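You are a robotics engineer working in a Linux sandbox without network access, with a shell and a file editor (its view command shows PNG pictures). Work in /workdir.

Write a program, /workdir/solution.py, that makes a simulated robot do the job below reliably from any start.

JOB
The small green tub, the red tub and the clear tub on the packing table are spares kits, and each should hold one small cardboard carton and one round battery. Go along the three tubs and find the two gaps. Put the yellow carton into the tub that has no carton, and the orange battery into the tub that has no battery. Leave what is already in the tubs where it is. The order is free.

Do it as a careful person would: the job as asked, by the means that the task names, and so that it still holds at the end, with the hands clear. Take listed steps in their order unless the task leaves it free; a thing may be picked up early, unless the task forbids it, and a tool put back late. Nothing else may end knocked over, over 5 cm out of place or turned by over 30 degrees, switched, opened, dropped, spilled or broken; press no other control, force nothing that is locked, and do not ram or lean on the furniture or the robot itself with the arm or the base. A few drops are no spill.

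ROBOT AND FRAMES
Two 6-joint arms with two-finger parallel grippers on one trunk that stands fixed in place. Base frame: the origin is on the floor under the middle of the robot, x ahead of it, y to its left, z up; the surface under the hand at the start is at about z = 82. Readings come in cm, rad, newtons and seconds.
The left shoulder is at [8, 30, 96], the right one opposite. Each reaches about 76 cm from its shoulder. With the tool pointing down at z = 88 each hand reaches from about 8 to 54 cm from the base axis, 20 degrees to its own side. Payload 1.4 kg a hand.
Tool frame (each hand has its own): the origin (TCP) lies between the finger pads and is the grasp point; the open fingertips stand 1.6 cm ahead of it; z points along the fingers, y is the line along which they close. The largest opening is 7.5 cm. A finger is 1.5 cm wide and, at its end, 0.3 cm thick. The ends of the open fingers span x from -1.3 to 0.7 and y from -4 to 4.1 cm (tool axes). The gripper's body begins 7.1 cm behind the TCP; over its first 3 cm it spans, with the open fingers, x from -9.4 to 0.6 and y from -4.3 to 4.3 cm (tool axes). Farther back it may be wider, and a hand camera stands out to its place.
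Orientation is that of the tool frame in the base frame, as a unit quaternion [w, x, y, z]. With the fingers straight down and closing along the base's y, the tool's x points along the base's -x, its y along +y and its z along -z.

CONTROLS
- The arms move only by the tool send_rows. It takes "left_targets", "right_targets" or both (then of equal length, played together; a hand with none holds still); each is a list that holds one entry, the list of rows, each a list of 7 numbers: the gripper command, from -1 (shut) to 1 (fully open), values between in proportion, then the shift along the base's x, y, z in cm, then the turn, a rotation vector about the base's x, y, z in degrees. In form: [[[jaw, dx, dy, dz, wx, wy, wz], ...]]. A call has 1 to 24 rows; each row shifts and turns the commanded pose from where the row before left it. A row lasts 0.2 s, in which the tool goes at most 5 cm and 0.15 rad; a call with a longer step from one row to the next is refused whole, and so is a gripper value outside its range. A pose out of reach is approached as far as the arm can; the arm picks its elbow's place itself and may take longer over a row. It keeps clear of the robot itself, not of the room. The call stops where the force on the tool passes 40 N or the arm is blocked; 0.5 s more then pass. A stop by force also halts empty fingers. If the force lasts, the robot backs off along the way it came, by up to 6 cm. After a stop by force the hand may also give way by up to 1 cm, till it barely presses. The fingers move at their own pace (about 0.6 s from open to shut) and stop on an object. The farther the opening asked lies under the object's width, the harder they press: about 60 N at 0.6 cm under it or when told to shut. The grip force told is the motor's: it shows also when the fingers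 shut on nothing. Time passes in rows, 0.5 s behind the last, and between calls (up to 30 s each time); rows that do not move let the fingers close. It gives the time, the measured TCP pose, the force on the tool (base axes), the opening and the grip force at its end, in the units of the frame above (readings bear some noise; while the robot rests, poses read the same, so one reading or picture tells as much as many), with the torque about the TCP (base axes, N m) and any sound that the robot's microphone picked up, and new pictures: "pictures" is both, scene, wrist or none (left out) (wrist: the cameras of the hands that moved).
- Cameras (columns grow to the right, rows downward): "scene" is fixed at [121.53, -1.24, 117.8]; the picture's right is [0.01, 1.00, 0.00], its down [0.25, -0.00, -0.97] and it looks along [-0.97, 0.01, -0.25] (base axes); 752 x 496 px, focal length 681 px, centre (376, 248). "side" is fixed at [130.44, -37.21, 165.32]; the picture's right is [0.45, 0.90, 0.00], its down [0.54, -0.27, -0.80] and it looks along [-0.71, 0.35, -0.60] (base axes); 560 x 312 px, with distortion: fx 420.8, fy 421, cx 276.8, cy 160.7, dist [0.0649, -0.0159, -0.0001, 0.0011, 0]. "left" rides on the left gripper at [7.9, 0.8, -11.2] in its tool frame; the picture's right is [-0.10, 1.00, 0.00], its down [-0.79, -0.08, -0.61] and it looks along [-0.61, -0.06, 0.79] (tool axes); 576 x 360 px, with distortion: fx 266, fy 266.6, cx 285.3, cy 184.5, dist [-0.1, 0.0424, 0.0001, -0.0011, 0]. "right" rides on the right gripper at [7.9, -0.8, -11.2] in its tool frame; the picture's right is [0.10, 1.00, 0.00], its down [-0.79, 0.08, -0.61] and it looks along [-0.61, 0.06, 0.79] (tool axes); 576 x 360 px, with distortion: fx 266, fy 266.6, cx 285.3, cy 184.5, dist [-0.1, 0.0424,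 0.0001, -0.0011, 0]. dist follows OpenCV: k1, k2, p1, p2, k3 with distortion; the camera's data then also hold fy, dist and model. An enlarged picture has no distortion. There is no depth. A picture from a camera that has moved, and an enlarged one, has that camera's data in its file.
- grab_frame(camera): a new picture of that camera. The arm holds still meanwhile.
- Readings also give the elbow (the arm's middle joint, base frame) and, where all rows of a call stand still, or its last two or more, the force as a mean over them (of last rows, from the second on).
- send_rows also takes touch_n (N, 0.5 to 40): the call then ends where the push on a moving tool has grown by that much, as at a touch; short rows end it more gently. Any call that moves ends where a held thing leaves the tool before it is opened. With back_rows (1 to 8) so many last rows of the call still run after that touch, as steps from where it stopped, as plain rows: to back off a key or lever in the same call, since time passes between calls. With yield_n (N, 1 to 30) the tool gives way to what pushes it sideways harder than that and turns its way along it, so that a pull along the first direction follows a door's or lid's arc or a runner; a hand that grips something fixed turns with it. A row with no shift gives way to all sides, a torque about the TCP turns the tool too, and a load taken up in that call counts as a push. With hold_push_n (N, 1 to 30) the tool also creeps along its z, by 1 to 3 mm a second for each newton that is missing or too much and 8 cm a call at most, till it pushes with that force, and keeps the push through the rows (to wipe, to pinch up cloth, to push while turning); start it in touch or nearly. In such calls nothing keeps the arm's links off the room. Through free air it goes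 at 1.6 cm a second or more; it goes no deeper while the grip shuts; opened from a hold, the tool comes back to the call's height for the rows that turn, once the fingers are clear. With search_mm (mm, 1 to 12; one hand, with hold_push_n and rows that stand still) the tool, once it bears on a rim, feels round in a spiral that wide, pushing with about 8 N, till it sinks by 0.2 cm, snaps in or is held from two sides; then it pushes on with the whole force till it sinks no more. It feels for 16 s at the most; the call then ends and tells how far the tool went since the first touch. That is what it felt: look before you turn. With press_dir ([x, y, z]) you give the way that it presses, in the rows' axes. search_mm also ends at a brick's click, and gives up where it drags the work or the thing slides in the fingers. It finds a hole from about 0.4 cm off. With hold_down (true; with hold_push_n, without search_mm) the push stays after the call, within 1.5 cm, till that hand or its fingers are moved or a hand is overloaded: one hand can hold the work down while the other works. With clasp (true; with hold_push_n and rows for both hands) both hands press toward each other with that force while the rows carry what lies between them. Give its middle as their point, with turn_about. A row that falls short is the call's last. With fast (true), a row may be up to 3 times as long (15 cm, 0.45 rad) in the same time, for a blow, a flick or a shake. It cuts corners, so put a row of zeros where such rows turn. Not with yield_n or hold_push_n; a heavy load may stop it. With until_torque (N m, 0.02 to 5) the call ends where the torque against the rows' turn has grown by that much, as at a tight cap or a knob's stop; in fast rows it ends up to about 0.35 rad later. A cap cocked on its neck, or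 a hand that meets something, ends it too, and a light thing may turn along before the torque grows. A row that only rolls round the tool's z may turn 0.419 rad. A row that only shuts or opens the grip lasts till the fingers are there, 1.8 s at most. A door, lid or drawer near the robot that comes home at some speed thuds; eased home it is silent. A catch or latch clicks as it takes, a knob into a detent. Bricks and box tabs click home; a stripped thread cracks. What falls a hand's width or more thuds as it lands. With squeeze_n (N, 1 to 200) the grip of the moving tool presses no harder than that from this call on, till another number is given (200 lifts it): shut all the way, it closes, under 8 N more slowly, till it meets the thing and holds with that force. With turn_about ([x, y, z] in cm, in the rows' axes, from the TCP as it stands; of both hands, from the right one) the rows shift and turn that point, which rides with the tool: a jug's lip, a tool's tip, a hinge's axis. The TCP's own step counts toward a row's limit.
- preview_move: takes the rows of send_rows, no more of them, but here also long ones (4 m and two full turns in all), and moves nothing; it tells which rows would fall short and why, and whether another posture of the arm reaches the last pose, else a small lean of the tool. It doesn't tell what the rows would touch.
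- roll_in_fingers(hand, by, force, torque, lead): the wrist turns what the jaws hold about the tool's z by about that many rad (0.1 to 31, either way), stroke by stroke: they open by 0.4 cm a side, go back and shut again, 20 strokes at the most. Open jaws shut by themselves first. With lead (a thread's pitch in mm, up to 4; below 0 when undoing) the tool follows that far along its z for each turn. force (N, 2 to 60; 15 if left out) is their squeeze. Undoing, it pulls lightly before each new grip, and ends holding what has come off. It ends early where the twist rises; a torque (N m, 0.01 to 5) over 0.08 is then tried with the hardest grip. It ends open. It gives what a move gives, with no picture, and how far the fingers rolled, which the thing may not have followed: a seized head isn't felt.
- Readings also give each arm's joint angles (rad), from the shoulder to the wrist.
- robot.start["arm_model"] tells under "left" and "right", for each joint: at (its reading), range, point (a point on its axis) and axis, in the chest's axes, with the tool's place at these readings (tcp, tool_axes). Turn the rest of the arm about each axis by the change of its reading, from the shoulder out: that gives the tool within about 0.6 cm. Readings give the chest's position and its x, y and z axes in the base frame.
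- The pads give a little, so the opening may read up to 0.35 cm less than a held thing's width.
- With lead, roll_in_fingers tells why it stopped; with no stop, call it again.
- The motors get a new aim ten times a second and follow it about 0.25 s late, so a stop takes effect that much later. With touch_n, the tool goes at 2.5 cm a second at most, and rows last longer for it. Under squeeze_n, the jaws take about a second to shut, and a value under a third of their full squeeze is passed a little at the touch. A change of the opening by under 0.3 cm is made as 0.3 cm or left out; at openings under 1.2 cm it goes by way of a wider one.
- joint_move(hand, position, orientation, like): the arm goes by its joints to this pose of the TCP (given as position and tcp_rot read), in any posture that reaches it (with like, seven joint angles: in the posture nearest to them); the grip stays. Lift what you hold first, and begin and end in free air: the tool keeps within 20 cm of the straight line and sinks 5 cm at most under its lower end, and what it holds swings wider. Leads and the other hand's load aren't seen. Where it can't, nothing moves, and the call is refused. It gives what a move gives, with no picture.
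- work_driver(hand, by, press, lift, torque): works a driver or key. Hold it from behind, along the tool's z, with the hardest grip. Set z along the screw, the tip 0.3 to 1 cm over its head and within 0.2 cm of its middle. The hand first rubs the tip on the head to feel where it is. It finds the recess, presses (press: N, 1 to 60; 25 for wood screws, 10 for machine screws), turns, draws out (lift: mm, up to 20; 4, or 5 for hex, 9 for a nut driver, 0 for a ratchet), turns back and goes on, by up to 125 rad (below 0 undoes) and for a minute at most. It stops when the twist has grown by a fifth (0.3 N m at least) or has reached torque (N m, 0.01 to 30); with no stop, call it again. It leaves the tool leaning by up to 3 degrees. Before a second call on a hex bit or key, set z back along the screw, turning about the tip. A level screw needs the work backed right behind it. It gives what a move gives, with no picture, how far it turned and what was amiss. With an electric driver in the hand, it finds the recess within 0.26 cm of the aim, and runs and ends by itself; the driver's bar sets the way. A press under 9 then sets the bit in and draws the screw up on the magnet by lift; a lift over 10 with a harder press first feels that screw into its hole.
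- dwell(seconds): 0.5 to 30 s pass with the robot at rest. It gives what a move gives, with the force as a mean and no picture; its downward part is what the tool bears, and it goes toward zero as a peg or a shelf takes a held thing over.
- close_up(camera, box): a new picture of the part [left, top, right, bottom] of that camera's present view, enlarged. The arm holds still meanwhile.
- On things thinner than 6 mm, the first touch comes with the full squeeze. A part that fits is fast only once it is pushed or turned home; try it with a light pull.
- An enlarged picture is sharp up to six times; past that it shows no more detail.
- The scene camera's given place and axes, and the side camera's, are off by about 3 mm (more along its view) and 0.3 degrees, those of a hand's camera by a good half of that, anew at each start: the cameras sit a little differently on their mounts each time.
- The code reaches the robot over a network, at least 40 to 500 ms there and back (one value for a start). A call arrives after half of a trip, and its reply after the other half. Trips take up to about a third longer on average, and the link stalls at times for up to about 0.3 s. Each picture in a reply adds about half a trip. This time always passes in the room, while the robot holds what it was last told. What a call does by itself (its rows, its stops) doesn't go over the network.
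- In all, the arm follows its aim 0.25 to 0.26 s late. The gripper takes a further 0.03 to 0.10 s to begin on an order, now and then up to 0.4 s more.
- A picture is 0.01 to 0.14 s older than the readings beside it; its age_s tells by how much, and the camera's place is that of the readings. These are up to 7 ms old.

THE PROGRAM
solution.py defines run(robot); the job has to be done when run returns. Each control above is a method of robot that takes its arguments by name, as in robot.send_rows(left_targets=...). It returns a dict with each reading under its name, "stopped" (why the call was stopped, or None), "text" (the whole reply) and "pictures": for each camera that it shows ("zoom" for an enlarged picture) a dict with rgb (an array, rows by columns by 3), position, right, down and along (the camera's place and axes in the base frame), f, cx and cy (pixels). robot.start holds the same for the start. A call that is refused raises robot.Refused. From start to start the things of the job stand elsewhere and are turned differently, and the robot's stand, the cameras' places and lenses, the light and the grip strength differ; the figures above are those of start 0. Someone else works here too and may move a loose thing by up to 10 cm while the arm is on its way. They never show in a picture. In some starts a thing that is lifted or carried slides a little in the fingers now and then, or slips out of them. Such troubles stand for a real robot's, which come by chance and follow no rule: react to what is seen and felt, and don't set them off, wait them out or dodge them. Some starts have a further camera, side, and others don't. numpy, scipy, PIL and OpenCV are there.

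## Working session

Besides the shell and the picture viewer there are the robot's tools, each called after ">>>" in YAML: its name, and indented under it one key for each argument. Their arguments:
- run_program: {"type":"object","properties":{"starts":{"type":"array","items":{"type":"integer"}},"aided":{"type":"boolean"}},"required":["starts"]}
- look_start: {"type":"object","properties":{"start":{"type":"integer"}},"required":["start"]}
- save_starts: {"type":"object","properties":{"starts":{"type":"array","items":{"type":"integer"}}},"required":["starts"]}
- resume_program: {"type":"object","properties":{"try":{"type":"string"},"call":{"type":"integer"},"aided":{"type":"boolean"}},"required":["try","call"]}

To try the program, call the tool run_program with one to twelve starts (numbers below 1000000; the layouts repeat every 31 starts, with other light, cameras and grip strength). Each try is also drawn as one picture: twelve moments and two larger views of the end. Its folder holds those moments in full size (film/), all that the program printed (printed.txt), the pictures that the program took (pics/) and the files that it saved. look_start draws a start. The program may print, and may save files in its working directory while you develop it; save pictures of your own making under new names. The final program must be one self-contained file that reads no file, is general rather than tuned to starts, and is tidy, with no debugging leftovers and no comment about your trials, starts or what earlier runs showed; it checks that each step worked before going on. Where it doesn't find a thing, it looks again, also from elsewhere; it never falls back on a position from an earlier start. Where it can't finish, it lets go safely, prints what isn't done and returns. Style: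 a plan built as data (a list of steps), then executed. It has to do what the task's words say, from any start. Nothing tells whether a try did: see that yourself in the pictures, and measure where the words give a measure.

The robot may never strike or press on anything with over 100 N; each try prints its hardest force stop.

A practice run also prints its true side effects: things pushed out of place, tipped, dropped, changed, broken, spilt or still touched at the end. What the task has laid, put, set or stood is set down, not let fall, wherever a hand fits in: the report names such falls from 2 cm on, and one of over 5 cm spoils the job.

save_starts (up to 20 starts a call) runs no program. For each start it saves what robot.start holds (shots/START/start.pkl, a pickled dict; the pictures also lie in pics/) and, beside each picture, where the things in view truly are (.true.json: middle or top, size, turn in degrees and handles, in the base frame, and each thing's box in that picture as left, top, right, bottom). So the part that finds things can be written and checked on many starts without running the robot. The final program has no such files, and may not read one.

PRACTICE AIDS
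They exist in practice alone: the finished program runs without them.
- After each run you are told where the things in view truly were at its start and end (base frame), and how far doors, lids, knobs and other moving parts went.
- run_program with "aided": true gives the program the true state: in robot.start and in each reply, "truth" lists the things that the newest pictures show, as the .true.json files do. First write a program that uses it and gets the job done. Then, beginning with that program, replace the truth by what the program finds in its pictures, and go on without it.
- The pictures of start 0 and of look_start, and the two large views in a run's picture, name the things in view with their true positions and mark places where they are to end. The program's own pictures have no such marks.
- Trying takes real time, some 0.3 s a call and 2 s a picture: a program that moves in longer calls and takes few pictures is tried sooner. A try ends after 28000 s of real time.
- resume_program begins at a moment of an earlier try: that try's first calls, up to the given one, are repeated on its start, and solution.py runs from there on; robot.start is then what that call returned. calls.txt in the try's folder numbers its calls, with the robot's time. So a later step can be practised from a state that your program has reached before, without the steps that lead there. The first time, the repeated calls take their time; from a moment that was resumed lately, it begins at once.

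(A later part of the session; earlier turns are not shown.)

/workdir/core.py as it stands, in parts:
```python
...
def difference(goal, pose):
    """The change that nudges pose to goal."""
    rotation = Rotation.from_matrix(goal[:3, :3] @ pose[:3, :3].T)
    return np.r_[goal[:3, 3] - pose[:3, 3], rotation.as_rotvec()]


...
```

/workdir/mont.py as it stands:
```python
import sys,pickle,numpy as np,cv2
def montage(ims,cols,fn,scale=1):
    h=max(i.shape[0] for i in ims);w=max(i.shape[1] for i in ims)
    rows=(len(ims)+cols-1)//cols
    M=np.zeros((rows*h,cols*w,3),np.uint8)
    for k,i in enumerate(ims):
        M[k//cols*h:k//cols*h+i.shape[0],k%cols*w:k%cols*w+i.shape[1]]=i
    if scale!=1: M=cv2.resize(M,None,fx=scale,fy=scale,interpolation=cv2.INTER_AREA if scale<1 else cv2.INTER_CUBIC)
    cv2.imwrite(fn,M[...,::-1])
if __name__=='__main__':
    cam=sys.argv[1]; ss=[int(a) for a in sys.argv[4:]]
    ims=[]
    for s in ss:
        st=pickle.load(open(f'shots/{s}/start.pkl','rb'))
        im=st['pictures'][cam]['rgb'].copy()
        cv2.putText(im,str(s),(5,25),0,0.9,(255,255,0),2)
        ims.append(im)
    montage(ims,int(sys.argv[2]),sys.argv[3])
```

```bash
cd /workdir; ls; wc -l src/*.py *.py; cat src/p1_geom.py
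```

```text
__pycache__
aided.py
build.sh
camerr.py
core.py
crops.py
devlib.py
ends.py
g.py
m2.py
mont.py
pics
runs
shots
showlog.py
solution.py
src
start0
summ.py
tplan.py
v
  244 src/p1_geom.py
  126 src/p2_plan.py
   85 src/p4_arm.py
   65 aided.py
   28 camerr.py
  455 core.py
   15 crops.py
   30 devlib.py
    2 ends.py
   22 g.py
    9 m2.py
   18 mont.py
    8 showlog.py
   65 solution.py
   12 summ.py
   18 tplan.py
 1202 total
"""Complete three spares kits: the yellow carton and the orange battery each go into the tub that lacks one.

All lengths are in cm, angles in rad, poses are 4 x 4 matrices in the base frame.
"""
import itertools
from dataclasses import dataclass, field

import cv2
import numpy as np
from scipy.optimize import least_squares
from scipy.spatial.transform import Rotation

TABLE = 82.0
TUB_FLOOR = 0.4
TUB_WALL = 0.35
FULL_OPENING = 7.5
SIZES = {
    "carton": (7.5, 2.8, 2.8),
    "battery": (5.0, 1.4, 1.4),
    "green tub": (13.0, 10.0, 3.5),
    "red tub": (14.0, 11.0, 4.0),
    "clear tub": (16.2, 9.0, 6.1),
}
DOWN = np.diag([-1.0, 1.0, -1.0, 1.0])


class Trouble(Exception):
    """A step did not work; the message says what was seen or felt."""


# ---------------------------------------------------------------- poses

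def turn(axis, angle):
    """Rotation(s) about axis 0, 1 or 2."""
    angle = np.asarray(angle, float)
    pose = np.broadcast_to(np.eye(4), angle.shape + (4, 4)).copy()
    i, j = (axis + 1) % 3, (axis + 2) % 3
    pose[..., i, i] = pose[..., j, j] = np.cos(angle)
    pose[..., j, i], pose[..., i, j] = np.sin(angle), -np.sin(angle)
    return pose


def shift(x, y, z):
    """Translation(s)."""
    offset = np.stack(np.broadcast_arrays(x, y, z), -1)
    pose = np.broadcast_to(np.eye(4), offset.shape[:-1] + (4, 4)).copy()
    pose[..., :3, 3] = offset
    return pose


def carry(pose, points):
    """Points given in the frame of the pose(s), seen from outside."""
    return points @ np.swapaxes(pose[..., :3, :3], -1, -2) + pose[..., None, :3, 3]


def nudge(pose, change):
    """Shift by change[:3] and turn about the pose's own origin by change[3:], both in base axes."""
    moved = pose.copy()
    moved[..., :3, :3] = cv2.Rodrigues(np.array(change[3:], float))[0] @ pose[..., :3, :3]
    moved[..., :3, 3] += change[:3]
    return moved


def difference(goal, pose):
    """The change that nudges pose to goal."""
    rotation = Rotation.from_matrix(goal[:3, :3] @ pose[:3, :3].T)
    return np.r_[goal[:3, 3] - pose[:3, 3], rotation.as_rotvec()]


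def heading(pose):
    return np.arctan2(pose[1, 0], pose[0, 0])


def norm(vectors):
    return np.linalg.norm(vectors, axis=-1)


def dot(a, b):
    return np.sum(a * b, -1)


def beyond(value):
    return np.maximum(value, 0.0)


def grid(*axes):
    return np.array(list(itertools.product(*axes)), float)


# ---------------------------------------------------------------- things and their shapes

@dataclass(eq=False)
class Thing:
    """A carton, battery or tub. Its pose is at its middle, with x along its length."""
    kind: str
    colour: str
    pose: np.ndarray

    @property
    def size(self):
        return np.array(SIZES[self.kind])

    @property
    def is_tub(self):
        return self.kind.endswith("tub")

    @property
    def place(self):
        return self.pose[:3, 3]

    @property
    def name(self):
        return self.kind if self.is_tub else f"{self.colour} {self.kind}"

    def skin(self, rings=2):
        """Points on its surface, in its own frame; with two rings, the corners of its convex hull."""
        length, width, height = self.size
        if self.kind == "battery":
            around = np.arange(12) * np.pi / 6
            section = np.c_[np.cos(around), np.sin(around)] * width / 2
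        else:
            section = grid(np.linspace(-width / 2, width / 2, max(2, rings // 2)), [-height / 2, height / 2])
        return np.array([(x, *yz) for x in np.linspace(-length / 2, length / 2, rings) for yz in section])

    def outside(self, points):
        """Signed distance of points from its footprint."""
        flat = points[..., :2] - self.place[:2].astype(points.dtype)
        c, s = float(np.cos(heading(self.pose))), float(np.sin(heading(self.pose)))
        along = np.abs(flat[..., 0] * c + flat[..., 1] * s) - float(self.size[0]) / 2
        across = np.abs(flat[..., 1] * c - flat[..., 0] * s) - float(self.size[1]) / 2
        return corner_distance(along, across)

    def distance(self, points):
        """Signed distance of points from it (from a tub's walls), taken as solid below its top."""
        sideways = self.outside(points)
        if self.is_tub:
            sideways = np.abs(sideways + TUB_WALL / 2) - TUB_WALL / 2
        return corner_distance(sideways, points[..., 2] - float(carry(self.pose, self.skin())[:, 2].max()))

    def holds(self, item):
        return self.outside(item.place) < -0.3 and item.place[2] < TABLE + self.size[2] + 1.0


def corner_distance(a, b):
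    return np.hypot(beyond(a), beyond(b)) + np.minimum(np.maximum(a, b), 0)


def lying(kind, x, y, yaw, floor=TABLE):
    """Pose of a thing that lies flat."""
    return shift(x, y, floor + SIZES[kind][2] / 2) @ turn(2, yaw)


# A finger is a wedge: at these depths along the tool's z it reaches back to this x and is this thick.
FINGER_Z, FINGER_BACK, FINGER_THICK = np.array([
    (-5.5, -9.4, 2.5), (-4.0, -6.2, 1.8), (-2.5, -4.3, 1.3), (0.0, -2.0, 0.65), (1.6, -0.9, 0.3)]).T
FINGER_FRONT = 0.45
FINGERTIP = np.array([-0.25, 0.0, 1.6])


def finger_points(opening, depths, across):
    """Points on the edges of both fingers, in the tool frame: one array for each finger."""
    points = []
    for z in depths:
        back, thick = np.interp(z, FINGER_Z, FINGER_BACK), np.interp(z, FINGER_Z, FINGER_THICK)
        points += [(x, opening / 2 + y, z) for x in np.linspace(back, FINGER_FRONT, across) for y in (0, thick)]
    return np.array(points), np.array(points) * (1, -1, 1)


def hand_points(opening):
    """Points on the fingers, the gripper's body and the camera on its stalk, in the tool frame."""
    tips = finger_points(opening, (1.6, 1.0, 0.4, -0.2, -0.9), 2)
    roots = finger_points(opening, (-1.6, -2.4, -3.2, -4.2, -5.4), 3)
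    edges = [grid(np.linspace(-9.5, 0.8, 9), (-4.4, 4.4), (-5.7, -8.0)),
             grid((-9.5, 0.8), np.linspace(-3.3, 3.3, 7), (-5.7,))]
    camera = [grid((8.8,), (-1.9, 0, 1.9), (-10.3,)), grid((10.4,), (-1.9, 0, 1.9), (-12.1,)),
              grid((2.5, 5.0, 7.0), (0,), (-11.4,))]
    return np.concatenate([*tips, *roots, *edges, *camera])


def clearance(points, things):
    """For each set of points, its least distance from any of the things."""
    points = points.astype(np.float32)
    least = np.full(points.shape[:-2], 5.0, np.float32)
    low, high = points.reshape(-1, 3).min(0), points.reshape(-1, 3).max(0)
    for thing in things:
        if norm(beyond(np.maximum(low - thing.place, thing.place - high))) < norm(thing.size) / 2 + 1.5:
            least = np.minimum(least, thing.distance(points).min(-1))
    return least


# ---------------------------------------------------------------- arm geometry

class Chain:
    """Closed-form kinematics of one arm.

    A posture is: azimuth, elevations of upper arm, forearm and wrist link, wrist yaw, tool roll.
    """

    def __init__(self, model, chest):
        base, shoulder, _, elbow, wrist, yaw, roll = np.array(model["point"]) + chest
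        axes = np.array(model["tool_axes"])
        hub = roll + dot(yaw - roll, axes[2]) * axes[2]
        self.root = np.r_[base[:2], shoulder[2]]
        self.offset = norm(shoulder - self.root)
        self.links = norm(np.array([elbow - shoulder, wrist - elbow, hub - wrist]))
        self.hub = axes @ (hub - model["tcp"] - chest)
        fore, link = np.diff([elbow, wrist, hub], axis=0)
        bend = np.arctan2(fore[2], fore[0]) - np.arctan2(link[2], link[0])
        self.pitch_range = np.array(model["range"][4]) + bend - model["at"][4]
        self.roll_limit = model["range"][6][1]

    def posture(self, pose):
        """The posture(s) for tool pose(s), and by how many cm the arm falls short of full stretch."""
        upper, fore, link = self.links
        hub = carry(pose, self.hub[None])[..., 0, :] - self.root
        azimuth = np.arctan2(hub[..., 1], hub[..., 0])
        local = (turn(2, -azimuth) @ pose)[..., :3, :3]
        wrist = np.arctan2(local[..., 2, 2], local[..., 0, 2])
        yaw = np.arcsin(np.clip(local[..., 1, 2], -1, 1))
        unrolled = np.stack([np.sin(wrist), 0 * wrist, -np.cos(wrist)], -1)
        roll = np.arctan2(-dot(unrolled, local[..., 1]), dot(unrolled, local[..., 0]))
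        out = norm(hub[..., :2]) - self.offset - link * np.cos(wrist)
        up = hub[..., 2] - link * np.sin(wrist)
        span, slope = np.hypot(out, up), np.arctan2(up, out)
        first = np.arccos(np.clip((span ** 2 + upper ** 2 - fore ** 2) / (2 * span * upper), -1, 1))
        second = np.arccos(np.clip((span ** 2 + fore ** 2 - upper ** 2) / (2 * span * fore), -1, 1))
        return np.stack([azimuth, slope + first, slope - second, wrist, yaw, roll], -1), upper + fore - span

    def pose(self, posture):
        """The tool pose(s) of posture(s)."""
        azimuth, _, _, wrist, yaw, roll = np.moveaxis(posture, -1, 0)
        out, up = np.cos(posture[..., 1:4]) @ self.links, np.sin(posture[..., 1:4]) @ self.links
        return (shift(*self.root) @ turn(2, azimuth) @ shift(self.offset + out, 0, up)
                @ turn(1, -wrist - np.pi / 2) @ DOWN @ turn(0, -yaw) @ turn(2, roll) @ shift(*-self.hub))

    def slack(self, pose):
        """Room left to the nearest joint limit or to full stretch; 1 is a cm of stretch or 0.1 rad."""
        posture, stretch = self.posture(pose)
        pitch = posture[..., 2] - posture[..., 3]
        angles = [pitch - self.pitch_range[0], self.pitch_range[1] - pitch, 1.4 - np.abs(posture[..., 4]),
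                  self.roll_limit - np.abs(posture[..., 5])]
        return np.minimum(stretch, 10 * np.min(angles, 0))
```

```bash
cd /workdir; cat src/p2_plan.py; cat src/p4_arm.py
```

```text
# ---------------------------------------------------------------- choosing a grasp and a place to set down

CLUTTER = TABLE + 6.0
HOVER = 4.5
RELEASE_GAP = 0.8
TIP_HEIGHT = {"carton": 0.9, "battery": 0.05}


def minimise(cost, low, high, first=None, count=500, rounds=7):
    """Cross-entropy search within bounds; `first` is a guess to stay near where it is good enough."""
    random = np.random.default_rng(0)
    low, high = np.array(low, float), np.array(high, float)
    pool = random.uniform(low, high, (4 * count, len(low)))
    if first is not None:
        pool = first + (high - low) * random.normal(0, 0.04, (count, len(low)))
        pool[0] = first
    for _ in range(rounds):
        pool = np.clip(pool, low, high)
        costs = cost(pool)
        elite = pool[np.argsort(costs)[:count // 16]]
        parents, a, b = (elite[random.integers(len(elite), size=count)] for _ in range(3))
        jitter = (high - low) * random.normal(0, 0.01, parents.shape)
        pool = np.r_[elite, parents + random.uniform(0, 0.9, (count, 1)) * (a - b) + jitter]
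    return elite[0], float(costs.min())


def hand_cost(arm, tool, opening, things, wanted):
    """Penalty for tool poses near a joint limit, near the things, or low over ground that is not known."""
    slack = np.minimum(arm.slack(tool), arm.slack(shift(0, 0, HOVER) @ tool) + 0.3)
    cost = 3 * beyond(1.5 - slack) ** 2 + 60 * beyond(0.7 - slack)
    fit = slack > -1.0
    if fit.any():
        shape = hand_points(opening)
        points = carry(tool[fit], shape)
        room = clearance(points, things)
        lowest = points[:, norm(shape) > 6.0, 2].min(-1)
        cost[fit] += (6 * beyond(wanted - room) ** 2 + 30 * beyond(0.25 - room)
                      + 0.4 * beyond(CLUTTER - lowest) ** 2 + 30 * beyond(TABLE + 3.0 - lowest))
    return cost + 100 * ~fit


@dataclass
class Grasp:
    """Ways to pinch an item across its width: offset along it, lean along it, lean across it, opening."""
    item: Thing
    flip: int

    @property
    def bounds(self):
        reach, width = self.item.size[0] / 2 - 1.2, self.item.size[1]
        return [-reach, -0.35, -0.4, width + 1.0], [reach, 0.75, 0.4, width + 2.2]

    def poses(self, values):
        """The tool at the pinch, and the item in the tool frame once the pads have aligned it."""
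        along, lean, side, _ = np.moveaxis(values, -1, 0)
        _, width, height = self.item.size
        slope = np.arcsin(np.clip(self.item.pose[2, 0], -1, 1))
        frame = shift(*self.item.place) @ turn(2, heading(self.item.pose)) @ turn(1, -slope)
        corner = 0.7 * np.abs(np.sin(lean)) + (width / 2 + 0.3) * np.abs(np.sin(side))
        rise = (TIP_HEIGHT[self.item.kind] + corner - height / 2) / np.cos(side)
        held = shift(along + 0 * rise, 0, rise) @ turn(1, -lean) @ DOWN @ shift(*-FINGERTIP)
        return frame @ turn(2, np.pi * self.flip) @ turn(0, side) @ held, np.linalg.inv(held)

    def cost(self, values, arm, things):
        along, lean, side, opening = values.T
        tool, _ = self.poses(values)
        wide = opening > np.mean(self.bounds, 0)[3]
        cost = np.zeros(len(values))
        for part, bound in zip((~wide, wide), self.bounds):
            if part.any():
                cost[part] = hand_cost(arm, tool[part], bound[3], things, 0.8)
        side_weight = 25 if self.item.kind == "battery" else 12
        return cost + 0.6 * ~wide + side_weight * side ** 2 + 1.0 * lean ** 2 + 0.15 * along ** 2


@dataclass
class Berth:
    """Ways to let an item go in a tub: x, y and yaw in the tub's frame, pitch, roll, gap to the floor."""
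    item: Thing
    tub: Thing

    @property
    def bounds(self):
        x, y = self.tub.size[:2] / 2 - self.item.size[1] / 2 - TUB_WALL
        pitch, roll = (0.8, 0.8) if self.item.kind == "battery" else (0.35, 0.55)
        return [-x, -y, -3.6, -pitch, -roll, 0.2], [x, y, 3.6, pitch, roll, 3.0]

    def poses(self, values):
        """The item as it is let go, and as it then comes to lie."""
        x, y, yaw, pitch, roll, gap = np.moveaxis(values, -1, 0)
        length, _, height = self.item.size
        tilt = turn(1, pitch) @ turn(0, roll)
        depth = -carry(tilt, self.item.skin())[..., 2].min(-1)
        frame = self.tub.pose @ shift(x, y, TUB_FLOOR - self.tub.size[2] / 2) @ turn(2, yaw)
        topple = -np.sign(pitch) * length / 2 * (1 - np.cos(pitch)) - height / 2 * np.sin(pitch)
        return frame @ shift(0, 0, depth + gap) @ tilt, frame @ shift(topple, 0, height / 2)

    def cost(self, values, held, arm, things):
        _, _, _, pitch, roll, gap = values.T
        release, rest = self.poses(values)
        skin = self.item.skin(6)
        room = np.minimum(clearance(carry(release, skin), things), clearance(carry(rest, skin), things))
        room = np.minimum(room, -self.tub.outside(carry(rest, skin)).max(-1) - TUB_WALL)
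        fall = release[:, 2, 3] - rest[:, 2, 3]
        tool = release @ np.linalg.inv(held)
        return (hand_cost(arm, tool, self.item.size[1] + RELEASE_GAP, things, 0.9)
                + 5 * beyond(1.2 - room) ** 2 + 30 * beyond(0.3 - room)
                + 0.8 * fall ** 2 + 8 * beyond(fall - 1.4) + 1.0 * gap + 0.5 * (pitch ** 2 + roll ** 2))


def plan_transfer(arms, item, tub, things):
    """The arm, grasp and berth that together leave the most room; returns them with their values and cost."""
    options, berth = [], Berth(item, tub)
    for arm, flip in itertools.product(arms, (0, 1)):
        grasp = Grasp(item, flip)

        def cost(values):
            held = grasp.poses(values[:, :4])[1]
            return grasp.cost(values[:, :4], arm, things) + berth.cost(values[:, 4:], held, arm, things)

        low, high = np.c_[grasp.bounds, berth.bounds]
        values, total = minimise(cost, low, high, rounds=22)
        options.append((total, arm, grasp, values[:4], values[4:]))
    return min(options, key=lambda option: option[0])


# ---------------------------------------------------------------- moving an arm

SQUEEZE = 20


class Arm(Chain):
    """One arm. Goals are true poses; `error` is how the true tool lies off its reading, as last seen."""

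    def __init__(self, robot, side):
        super().__init__(robot.start["arm_model"][side], np.array(robot.start["chest position"]))
        self.robot, self.side = robot, side
        self.error = np.zeros(6)
        self.note(robot.start)
        self.command, self.jaw = self.reading, FULL_OPENING
        self.item, self.held = None, None

    def note(self, reply):
        w, x, y, z = reply[f"{self.side}_tcp_rot"]
        self.reading = shift(*reply[f"{self.side}_position"])
        self.reading[:3, :3] = Rotation.from_quat([x, y, z, w]).as_matrix()
        self.opening = reply[f"{self.side}_opening"]

    @property
    def tool(self):
        return nudge(self.reading, self.error)

    def slack(self, pose):
        return super().slack(nudge(pose, -self.error))

    def within_reach(self, pose):
        """The pose in motor terms, drawn toward the shoulder as far as it has to be."""
        inward = (self.root - pose[:3, 3])[:2] / norm((self.root - pose[:3, 3])[:2])
        drawn = shift(*np.outer(inward, np.arange(0, 12, 0.1)), 0) @ pose
        slack = super().slack(drawn)
        return drawn[np.argmax(slack >= min(0.25, slack.max()))]

    def send(self, poses, pace, **options):
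        """Command the poses in turn, in rows of at most `pace` cm."""
        rows = []
        for pose in poses:
            change = difference(pose, self.command)
            count = int(max(norm(change[:3]) / pace, norm(change[3:]) / 0.12)) + 1
            rows += [[2 * self.jaw / FULL_OPENING - 1, *change[:3] / count, *np.degrees(change[3:]) / count]] * count
            self.command = pose
        for first in range(0, len(rows), 24):
            reply = self.robot.send_rows(**{f"{self.side}_targets": [rows[first:first + 24]]}, **options)
            self.note(reply)
            if reply["stopped"]:
                self.command = self.reading
                raise Trouble(reply["stopped"])

    def slide(self, goal, pace=0.8):
        """Go straight to the goal, keeping the lead that the soft joints need."""
        change = difference(nudge(goal, -self.error), self.reading)
        self.send([self.within_reach(nudge(self.command, change))], pace)

    def travel(self, goal, things):
        """Go to the goal by the joints, as low as the things and the unknown clutter allow."""
        goal = self.within_reach(nudge(goal, -self.error))
        ends = self.posture(np.array([self.command, goal]))[0]
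        count = int(max(norm(difference(goal, self.command)[:3]) / 2.5, np.abs(ends[1] - ends[0]).max() / 0.12)) + 2
        level = self.pose(np.linspace(*ends, count))
        level[:, 2, 3] = np.linspace(self.command[2, 3], goal[2, 3], count)
        shape = hand_points(self.jaw)
        if self.item:
            shape = np.r_[shape, carry(self.held, self.item.skin(6))]
        for height in np.arange(CLUTTER - 1, CLUTTER + 12):
            path = shift(0, 0, beyond(height - level[:, 2, 3])) @ level
            points = carry(nudge(path, self.error), shape)
            if points[..., 2].min() > CLUTTER - 0.3 and clearance(points, things).min() > 1.8:
                break
        self.send([self.within_reach(pose) for pose in path] + [goal], 3.0)

    def set_jaw(self, opening, rows=3):
        self.jaw = float(np.clip(opening, 0, FULL_OPENING))
        self.send([self.command] * rows, 1.0, squeeze_n=SQUEEZE)

    def viewpoint(self, target, distance=22.0):
        """A tool pose from which the hand's camera sees the target ahead of the fingertips, as steeply as can be."""
        azimuth = np.arctan2(*(target - self.root)[1::-1])
        tilt = np.radians(np.arange(0, 60, 2.0))
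        poses = shift(*target) @ turn(2, azimuth) @ turn(1, -tilt) @ DOWN @ shift(-2.0, 0, -distance + 4)
        return poses[np.argmax(self.slack(poses) > 1.5)]
```

```bash
cd /workdir; cat aided.py devlib.py tplan.py showlog.py build.sh
```

```text
import sys; sys.path.insert(0,'/workdir')
import numpy as np, pickle, os, time
import core as C, devlib as D
np.set_printoptions(precision=2,suppress=True,linewidth=200)
def run(robot):
    arms=[C.Arm(robot,s) for s in('left','right')]; L,R=arms
    W=D.to_things(robot.start['truth']); log=[];TR={(t['name'],tuple(t['centre'])):t for t in robot.start['truth'] if 'tub' in t['name'] or 'food' in t['name']}
    def snap(a,tag,cam=None):
        r=robot.grab_frame(camera=cam or a.side)
        TR.update({(t['name'],tuple(t['centre'])):t for t in r['truth'] if 'tub' in t['name'] or 'food' in t['name']})
        N=D.to_things(list(TR.values())+r['truth'],False)
        if a.item: N.pop(a.item.kind,None)
        W.update(N)
        log.append(dict(tag=tag,side=a.side,pic=r['pictures'][cam or a.side],reading=a.reading,opening=a.opening,W=pickle.loads(pickle.dumps(W)),held=a.held,item=a.item and a.item.kind,truth=r['truth'],other=[(b.reading,b.opening) for b in arms]))
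    moves=[]
    for a in arms:
        def wrap(a=a,f=a.send):
            def send(poses,pace,**k):
                b=a.reading; c=a.command; f(poses,pace,**k); moves.append((a.side,b,c,poses,a.reading,a.item and a.item.kind))
            a.send=send
        wrap()
    def oth(k): return [v for n,v in W.items() if n!=k]
    def park(a):
        a.travel(C.shift(30,36*np.sign(a.root[1]),96)@C.DOWN,oth(''))
    for c in('scene','side'):
        if c in robot.start['pictures']: log.append(dict(tag='start_'+c,side=None,pic=robot.start['pictures'][c],W=pickle.loads(pickle.dumps(W)),other=[(b.reading,b.opening) for b in arms]))
    try:
      for a,pts in((L,[(46,14),(62,20)]),(R,[(46,-8),(62,-3)])):
        a.jaw=0
        for p in pts:
            a.travel(a.viewpoint(np.r_[p,C.TABLE]),oth('')); snap(a,'survey')
        park(a)
      for k,tub in(('carton','green'),('battery','red')):
        c,a,g,gv,bv=C.plan_transfer(arms,W[k],W[tub],oth(k))
        tool,held=g.poses(gv); a.jaw=max(gv[3],3.4)
        print(k,a.side,c,gv,bv)
        a.travel(C.shift(0,0,C.HOVER+1)@tool,oth('')); a.slide(C.shift(0,0,C.HOVER)@tool); snap(a,'pick_hover')
        moved=C.norm(W[k].place-g.item.place)
        if moved>.3:
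            print('MOVED',moved,robot.dwell(seconds=.5)['clock'])
            c,a2,g,gv,bv=C.plan_transfer([a],W[k],W[tub],oth(k));tool,held=g.poses(gv); a.jaw=max(gv[3],3.4)
            a.travel(C.shift(0,0,C.HOVER+1)@tool,oth('')); a.slide(C.shift(0,0,C.HOVER)@tool); snap(a,'pick_hover')
        for h in(2.5,1,0,0):
            a.slide(C.shift(0,0,h)@tool); pass
            if h==2.5: snap(a,'pick_near')
        if k=='battery':
            a.send([C.shift(0,0,-.9)@a.command],.5); print('  pressed',a.tool[2,3]-tool[2,3]); a.set_jaw(1.9,3); a.send([C.shift(0,0,-.3)@a.command],.5); print('  pressed',a.tool[2,3]-tool[2,3])
        snap(a,'pick_down')
        a.set_jaw(0,6); print('  opening',a.opening)
        a.item,a.held=W[k],held
        a.send([a.within_reach(C.shift(0,0,C.HOVER+1.5)@tool)],1.5); snap(a,'lifted');print('  opening',a.opening)
        b=C.Berth(W[k],W[tub]); rel,_=b.poses(bv); T=rel@np.linalg.inv(held)
        a.travel(C.shift(0,0,C.HOVER+1)@T,oth(k)); a.slide(C.shift(0,0,C.HOVER)@T); snap(a,'place_hover');print('  opening',a.opening)
        for h in(2.5,1,0,0):
            a.slide(C.shift(0,0,h)@T); pass
            if h==2.5: snap(a,'place_near')
        snap(a,'place_down')
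        a.set_jaw(W[k].size[1]+C.RELEASE_GAP,4); a.item=a.held=None
        a.slide(C.shift(0,0,C.HOVER+1)@T,1.0); snap(a,'released'); a.jaw=0
        a.travel(a.viewpoint(W[tub].place),oth('')); snap(a,'check')
        park(a)
      snap(a,'end_scene','scene')
    except C.Trouble as e: print('TROUBLE',e)
    pickle.dump(log,open('log.pkl','wb'))
    pickle.dump(moves,open('moves.pkl','wb'))
import json,glob,pickle,numpy as np
import core as C
def truth_list(s):
    th={}
    for f in glob.glob(f'/workdir/shots/{s%31}/pics/*.true.json'):
        for t in json.load(open(f))['things']: th[(t['name'],tuple(t['centre']))]=t
    return list(th.values())
def to_things(T,complete=True):
    out={}
    def mk(kind,col,t,dy):
        x,y,z=t['centre']; return C.Thing(kind,col,C.shift(x,y,z)@C.turn(2,np.radians(t['yaw']+dy)))
    for t in T:
        n=t['name']
        if n=='finished badge tub': out['green']=mk('green tub','green',t,0); out['green'].pose[2,3]=83.75
        if n=='weak valve tub': out['red']=mk('red tub','red',t,90)
        if n=='food box': out['clear']=mk('clear tub','clear',t,0)
    for t in T:
        n=t['name']
        if n in('valve carton','rechargeable cell'):
            k='carton' if 'carton' in n else 'battery'
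            th=mk(k,'blue',t,90); ins=[u for u in('green','red','clear') if u in out and out[u].holds(th)]
            if not ins or (k,ins[0]) in (('carton','green'),('battery','red')): th.colour='yellow' if k=='carton' else 'orange'; out[k]=th
            else:
                if k=='battery' and ins[0]=='clear': th.colour='green'
                out[ins[0]+'_'+k]=th
    if complete and 'green_battery' not in out and 'green' in out:
        P=out['green'].pose@C.shift(3,0,0)@C.turn(2,np.pi/2); P[2,3]=83.1
        out['green_battery']=C.Thing('battery','blue',P)
    return out
def start(s): return pickle.load(open(f'/workdir/shots/{s}/start.pkl','rb'))
import sys,time,numpy as np,core as C
from devlib import *
np.set_printoptions(precision=2,suppress=True,linewidth=200)
st=start(0)
arms=[C.Chain(st['arm_model'][h],np.array(st['chest position'])) for h in('left','right')]
for a,h in zip(arms,('left','right')):
    from scipy.spatial.transform import Rotation as Ro
    q=st[h+'_tcp_rot'];P=np.eye(4);P[:3,:3]=Ro.from_quat([*q[1:],q[0]]).as_matrix();P[:3,3]=st[h+'_position']
    a.name=h
    P=C.nudge(P,[3,4,2,.2,-.3,.8]); po,sl=a.posture(P); print(po,sl,a.hub,a.links,a.pitch_range,C.difference(a.pose(po),P))
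for s in map(int,sys.argv[1:]):
    W=to_things(truth_list(s))
    for k,tub in(('carton','green'),('battery','red')):
        t=time.time(); oth=[v for n,v in W.items() if n!=k and n!='carton']+([W['carton']] if 0 else [])
        c,arm,g,gv,bv=C.plan_transfer(arms,W[k],W[tub],oth)
        tool,held=g.poses(gv); b=C.Berth(W[k],W[tub]); rel,rest=b.poses(bv); T2=rel@np.linalg.inv(held)
        pts=C.carry(T2,C.hand_points(W[k].size[1]+.8))
        print(s,k[:4],arm.name[0],'c%.1f'%c,'g',gv,'sl%.1f'%arm.slack(tool),'| b',bv,'tilt%.0f'%np.degrees(np.arccos(-T2[2,2])),'roll%.0f'%np.degrees(arm.posture(T2)[0][5]),'sl%.1f'%arm.slack(T2),'hand%.2f'%C.clearance(pts,oth),'obj%.2f'%C.clearance(C.carry(rest,W[k].skin(6)),oth),'fall%.1f'%(rel[2,3]-rest[2,3]),'low%.1f'%pts[C.norm(C.hand_points(2))>6,2].min(),'t%.1f'%(time.time()-t))
import sys,pickle,cv2,numpy as np
from mont import montage
log=pickle.load(open(sys.argv[1]+'/log.pkl','rb'))
ims=[]
for i,e in enumerate(log):
    if e['side'] is None: continue
    im=e['pic']['rgb'][:360,:576].copy(); cv2.putText(im,f"{i} {e['tag']}",(5,350),0,.8,(255,255,0),2); ims.append(im)
montage(ims,4,sys.argv[2],float(sys.argv[3]) if len(sys.argv)>3 else 0.7)
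#!/bin/bash
cd /workdir; cat src/p*.py > core.py
```

```bash
cd /workdir; for s in 6 23 14; do echo == $s; cat runs/007_start$s/printed.txt | head -30; cat runs/007_start$s/calls.txt | cut -c1-200 | tail -22; ls runs/007_start$s; done
```

```text
== 6
carton right 5.702757161959503 [-0.83  0.64 -0.12  4.74] [-1.47  0.06 -1.6  -0.1   0.52  0.51]
MOVED 6.074537019394972 29.1
TROUBLE stopped in row 3 (right hand): the force on the tool passed its limit at 40 N (the readings are from after the stop); the commanded pose is now the measured one
1 2.6 s send_rows
2 2.7 s grab_frame
3 5.0 s send_rows
4 5.1 s grab_frame
5 8.8 s send_rows
6 11.8 s send_rows
7 11.9 s grab_frame
8 14.0 s send_rows
9 14.1 s grab_frame
10 18.4 s send_rows
11 26.9 s send_rows
12 27.9 s send_rows
13 28.0 s grab_frame
14 29.1 s dwell
15 32.3 s send_rows
16 33.1 s send_rows
17 33.2 s grab_frame
18 34.5 s send_rows
19 34.6 s grab_frame
20 36.0 s send_rows
21 37.2 s send_rows
22 38.5 s send_rows
calls.txt
film
film.png
log.pkl
moves.pkl
pics
printed.txt
solution.py
== 23
carton right 1.294781831314831 [-0.19  0.5  -0.01  4.85] [-1.76  0.   -1.56 -0.    0.29  0.22]
  opening 2.75
  opening 2.71
  opening 2.71
TROUBLE stopped in row 1 (right hand): the force on the tool passed its limit at 40 N (the readings are from after the stop); the commanded pose is now the measured one
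12 32.8 s send_rows
13 34.1 s send_rows
14 34.5 s grab_frame
15 36.5 s send_rows
16 36.8 s grab_frame
17 38.5 s send_rows
18 39.8 s send_rows
19 40.9 s send_rows
20 41.3 s grab_frame
21 44.9 s send_rows
22 46.8 s send_rows
23 47.2 s grab_frame
24 52.8 s send_rows
25 54.1 s send_rows
26 54.5 s grab_frame
27 56.3 s send_rows
28 56.7 s grab_frame
29 58.8 s send_rows
30 60.7 s send_rows
31 62.6 s send_rows
32 63.0 s grab_frame
33 64.4 s send_rows
calls.txt
film
film.png
log.pkl
moves.pkl
pics
printed.txt
solution.py
== 14
carton right 0.8629647261902814 [0.04 0.36 0.01 4.67] [-2.51 -0.01 -1.57 -0.    0.    0.2 ]
  opening 2.75
  opening 2.75
  opening 2.72
battery left 15.536786249078807 [-0.32  0.17 -0.17  3.42] [-4.21 -1.04  1.72 -0.36  0.41  0.21]
  pressed 2.4478459732203817
  pressed 2.52784597322038
  opening 0.0
  opening 0.0
  opening 0.0
47 79.2 s send_rows
48 80.1 s send_rows
49 80.3 s grab_frame
50 83.0 s send_rows
51 85.5 s send_rows
52 85.6 s grab_frame
53 91.2 s send_rows
54 92.2 s send_rows
55 92.3 s grab_frame
56 93.7 s send_rows
57 93.8 s grab_frame
58 95.0 s send_rows
59 95.8 s send_rows
60 96.7 s send_rows
61 96.8 s grab_frame
62 98.6 s send_rows
63 100.5 s send_rows
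64 100.7 s grab_frame
65 104.6 s send_rows
66 104.8 s grab_frame
67 108.9 s send_rows
68 109.1 s grab_frame
calls.txt
film
film.png
log.pkl
moves.pkl
pics
printed.txt
solution.py
```

View /workdir/runs/007_start23/film.png

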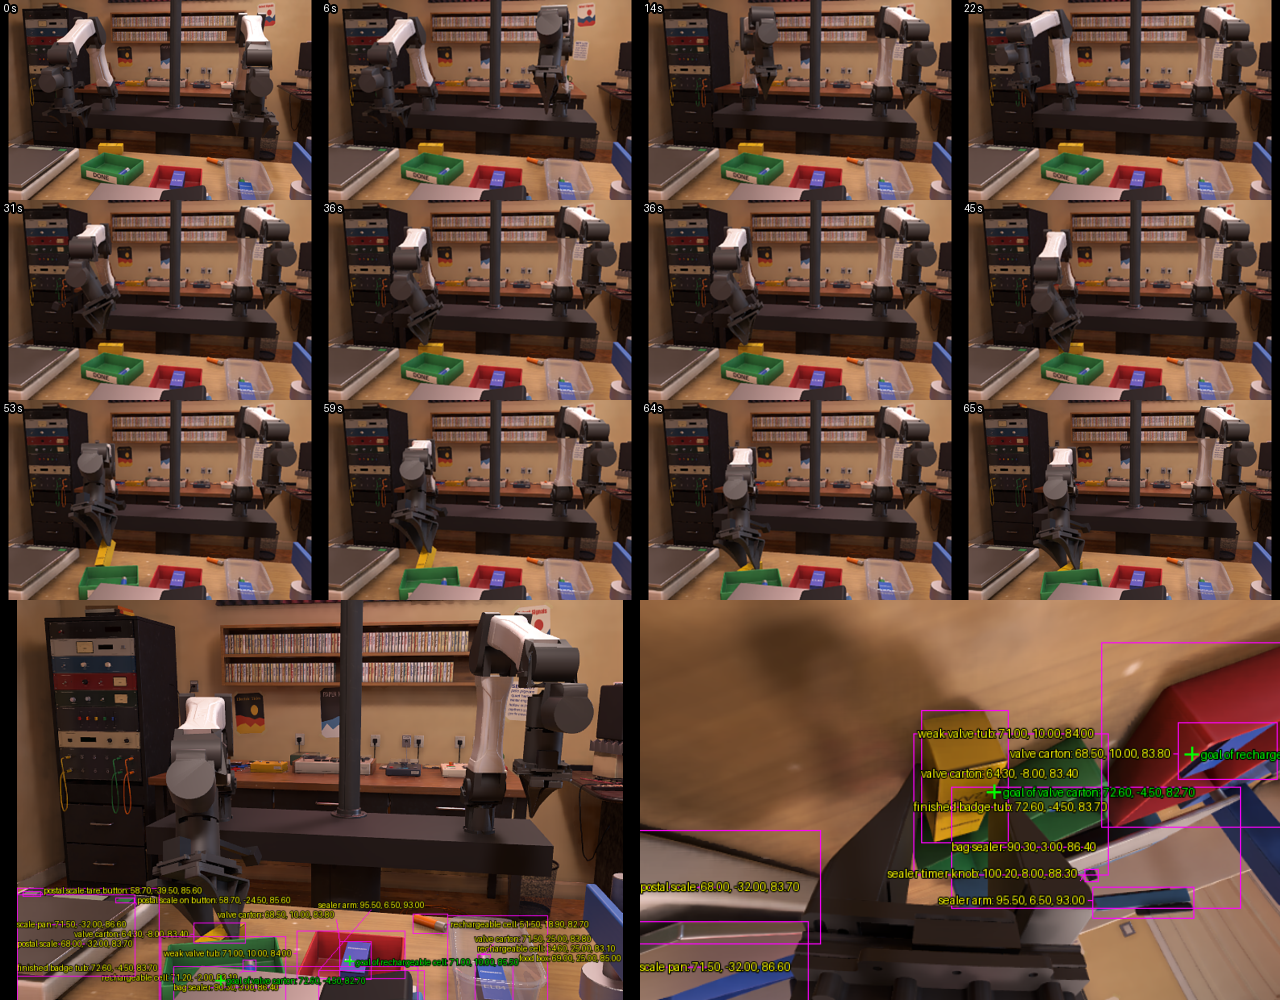

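```bash
cd /workdir; python showlog.py runs/007_start23 v/a.png 0.6; python showlog.py runs/007_start6 v/b.png 0.6; python - <<'E'
import pickle,numpy as np,core as C
np.set_printoptions(precision=2,suppress=True,linewidth=200)
for s in (23,6):
    log=pickle.load(open(f'runs/007_start{s}/log.pkl','rb'))
    for e in log:
        if e['side'] is None: continue
        t=[t for t in e['truth'] if t['name']=='valve carton' and t['centre'][1]<3]
        print(e['tag'],e['reading'][:3,3],e['opening'],[(x['centre'],x['yaw'],x.get('tilt')) for x in t], e['W']['green'].place)
    mv=pickle.load(open(f'runs/007_start{s}/moves.pkl','rb'))
    for m in mv[5:]:
        print(m[0],len(m[3]),'cmd',m[3][-1][:3,3],'read',m[4][:3,3],'diff',C.difference(m[3][-1],m[4])*[1,1,1,57,57,57])
print(log[3]['truth'][0])
E
```

```text
survey [ 44.2   14.6  100.32] 0.0 [([49.1, -13.4, 83.4], 9.0, 0)] [63.7  -7.5  83.75]
survey [55.85 21.04 99.49] 0.0 [([49.1, -13.4, 83.4], 9.0, 0)] [63.7  -7.5  83.75]
survey [ 43.8   -9.16 100.12] 0.0 [([49.1, -13.4, 83.4], 9.0, 0)] [63.7  -7.5  83.75]
survey [54.55 -6.35 98.56] 0.0 [([49.1, -13.4, 83.4], 9.0, 0)] [63.7  -7.5  83.75]
pick_hover [ 49.37 -14.55  89.23] 4.83 [([49.1, -13.4, 83.4], 9.0, 0)] [63.7  -7.5  83.75]
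pick_near [ 49.37 -14.41  87.18] 4.83 [([49.1, -13.4, 83.4], 9.0, 0)] [63.7  -7.5  83.75]
pick_down [ 49.26 -14.55  84.39] 4.83 [([49.1, -13.4, 83.4], 9.0, 0)] [63.7  -7.5  83.75]
lifted [ 49.13 -14.67  89.45] 2.71 [([48.8, -14.0, 86.2], 8.0, 40)] [63.7  -7.5  83.75]
place_hover [62.   -9.22 89.8 ] 2.71 [([62.9, -9.7, 85.9], -106.0, 47)] [71.3  -5.3  83.75]
place_near [61.96 -9.25 89.69] 2.71 [([63.0, -9.6, 85.8], -106.0, 46)] [71.3  -5.3  83.75]
place_down [62.88 -7.43 85.6 ] 2.81 [([64.1, -7.9, 83.6], -104.0, 12)] [72.5  -4.6  83.75]
right 18 cmd [ 30. -36.  96.] read [ 30.26 -35.91  95.8 ] diff [-0.26 -0.09  0.2   0.11 -0.11 -0.11]
right 14 cmd [ 49.27 -14.56  90.04] read [ 49.2  -14.86  90.13] diff [ 0.07  0.3  -0.09  0.19  0.05  0.37]
right 1 cmd [ 49.34 -14.26  88.94] read [ 49.37 -14.55  89.23] diff [-0.03  0.29 -0.29  0.11  0.33  0.05]
right 1 cmd [ 49.25 -14.28  86.75] read [ 49.37 -14.41  87.18] diff [-0.12  0.13 -0.43  0.08  0.68 -0.17]
right 1 cmd [ 49.15 -14.43  85.11] read [ 49.22 -14.43  85.47] diff [-0.07  0.   -0.36  0.14  0.4   0.11]
right 1 cmd [ 49.2  -14.56  84.18] read [ 49.38 -14.51  84.73] diff [-0.18 -0.05 -0.55  0.16  0.34  0.21]
right 1 cmd [ 49.09 -14.61  83.98] read [ 49.26 -14.55  84.39] diff [-0.17 -0.06 -0.41  0.26  0.2   0.27]
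right 6 cmd [ 49.09 -14.61  83.98] read [ 49.12 -14.54  84.01] diff [-0.03 -0.07 -0.03  0.01  0.21 -0.14]
right 1 cmd [ 49.27 -14.56  90.54] read [ 49.13 -14.67  89.45] diff [ 0.14  0.11  1.09  0.19 -1.22 -0.21]
right 20 cmd [62.02 -9.22 90.96] read [61.97 -9.39 91.46] diff [ 0.05  0.17 -0.5  -0.23  0.12 -0.45]
right 1 cmd [62.07 -9.05 89.47] read [62.   -9.22 89.8 ] diff [ 0.07  0.17 -0.33 -0.06 -0.14 -0.36]
right 1 cmd [62.09 -9.05 87.63] read [61.96 -9.25 89.69] diff [ 0.13  0.2  -2.06 -0.2   0.53 -0.37]
right 1 cmd [62.15 -9.02 84.41] read [62.14 -9.14 89.35] diff [ 0.01  0.12 -4.94 -0.83  2.22 -0.15]
right 1 cmd [62.03 -9.1  80.52] read [62.51 -8.88 88.84] diff [-0.48 -0.22 -8.32 -2.03  4.38 -0.26]
right 1 cmd [61.54 -9.44 77.15] read [62.88 -7.43 85.6 ] diff [-1.34 -2.01 -8.45 -5.22  5.63 -2.13]
survey [ 44.28  14.88 100.16] 0.0 [([58.8, 1.1, 83.4], 118.0, 0)] [69.9  -0.3  83.75]
survey [55.71 21.04 99.41] 0.0 [([58.8, 1.1, 83.4], 118.0, 0)] [69.9  -0.3  83.75]
survey [ 43.86  -9.2  100.2 ] 0.0 [([58.8, 1.1, 83.4], 118.0, 0)] [69.9  -0.3  83.75]
survey [54.77 -6.45 98.86] 0.0 [([58.8, 1.1, 83.4], 118.0, 0)] [69.9  -0.3  83.75]
pick_hover [57.23  0.41 89.78] 4.73 [] [69.9  -0.3  83.75]
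pick_hover [51.41  2.19 88.84] 3.94 [] [69.9  -0.3  83.75]
pick_near [51.64  2.27 87.83] 3.94 [] [69.9  -0.3  83.75]
right 18 cmd [ 30. -36.  96.] read [ 30.27 -35.98  95.9 ] diff [-0.27 -0.02  0.1   0.23  0.   -0.11]
right 21 cmd [56.98  0.3  90.14] read [56.84  0.19 90.49] diff [ 0.14  0.11 -0.35 -0.23 -0.13 -0.21]
right 1 cmd [57.12  0.4  88.79] read [57.23  0.41 89.78] diff [-0.11 -0.01 -0.99 -0.63  0.43 -0.08]
right 5 cmd [51.55  2.23 90.16] read [51.68  2.02 89.54] diff [-0.13  0.21  0.62  0.78 -0.64 -0.19]
right 1 cmd [51.41  2.43 89.78] read [51.41  2.19 88.84] diff [ 0.    0.24  0.94  0.99 -1.21 -0.17]
right 1 cmd [51.55  2.47 88.09] read [51.64  2.27 87.83] diff [-0.09  0.2   0.26  0.24 -0.38 -0.02]
right 1 cmd [51.46  2.43 85.92] read [51.72  2.43 86.95] diff [-0.26 -0.   -1.03 -0.71  1.    0.05]
right 1 cmd [51.28  2.22 83.63] read [51.94  2.91 86.77] diff [-0.66 -0.69 -3.14 -2.86  2.46 -0.5 ]
{'name': 'valve carton', 'centre': [58.8, 1.1, 83.4], 'size': [2.8, 7.5, 2.8], 'yaw': 118.0, 'tilt': 0, 'foot_top_z': [82.0, 84.8]}
```

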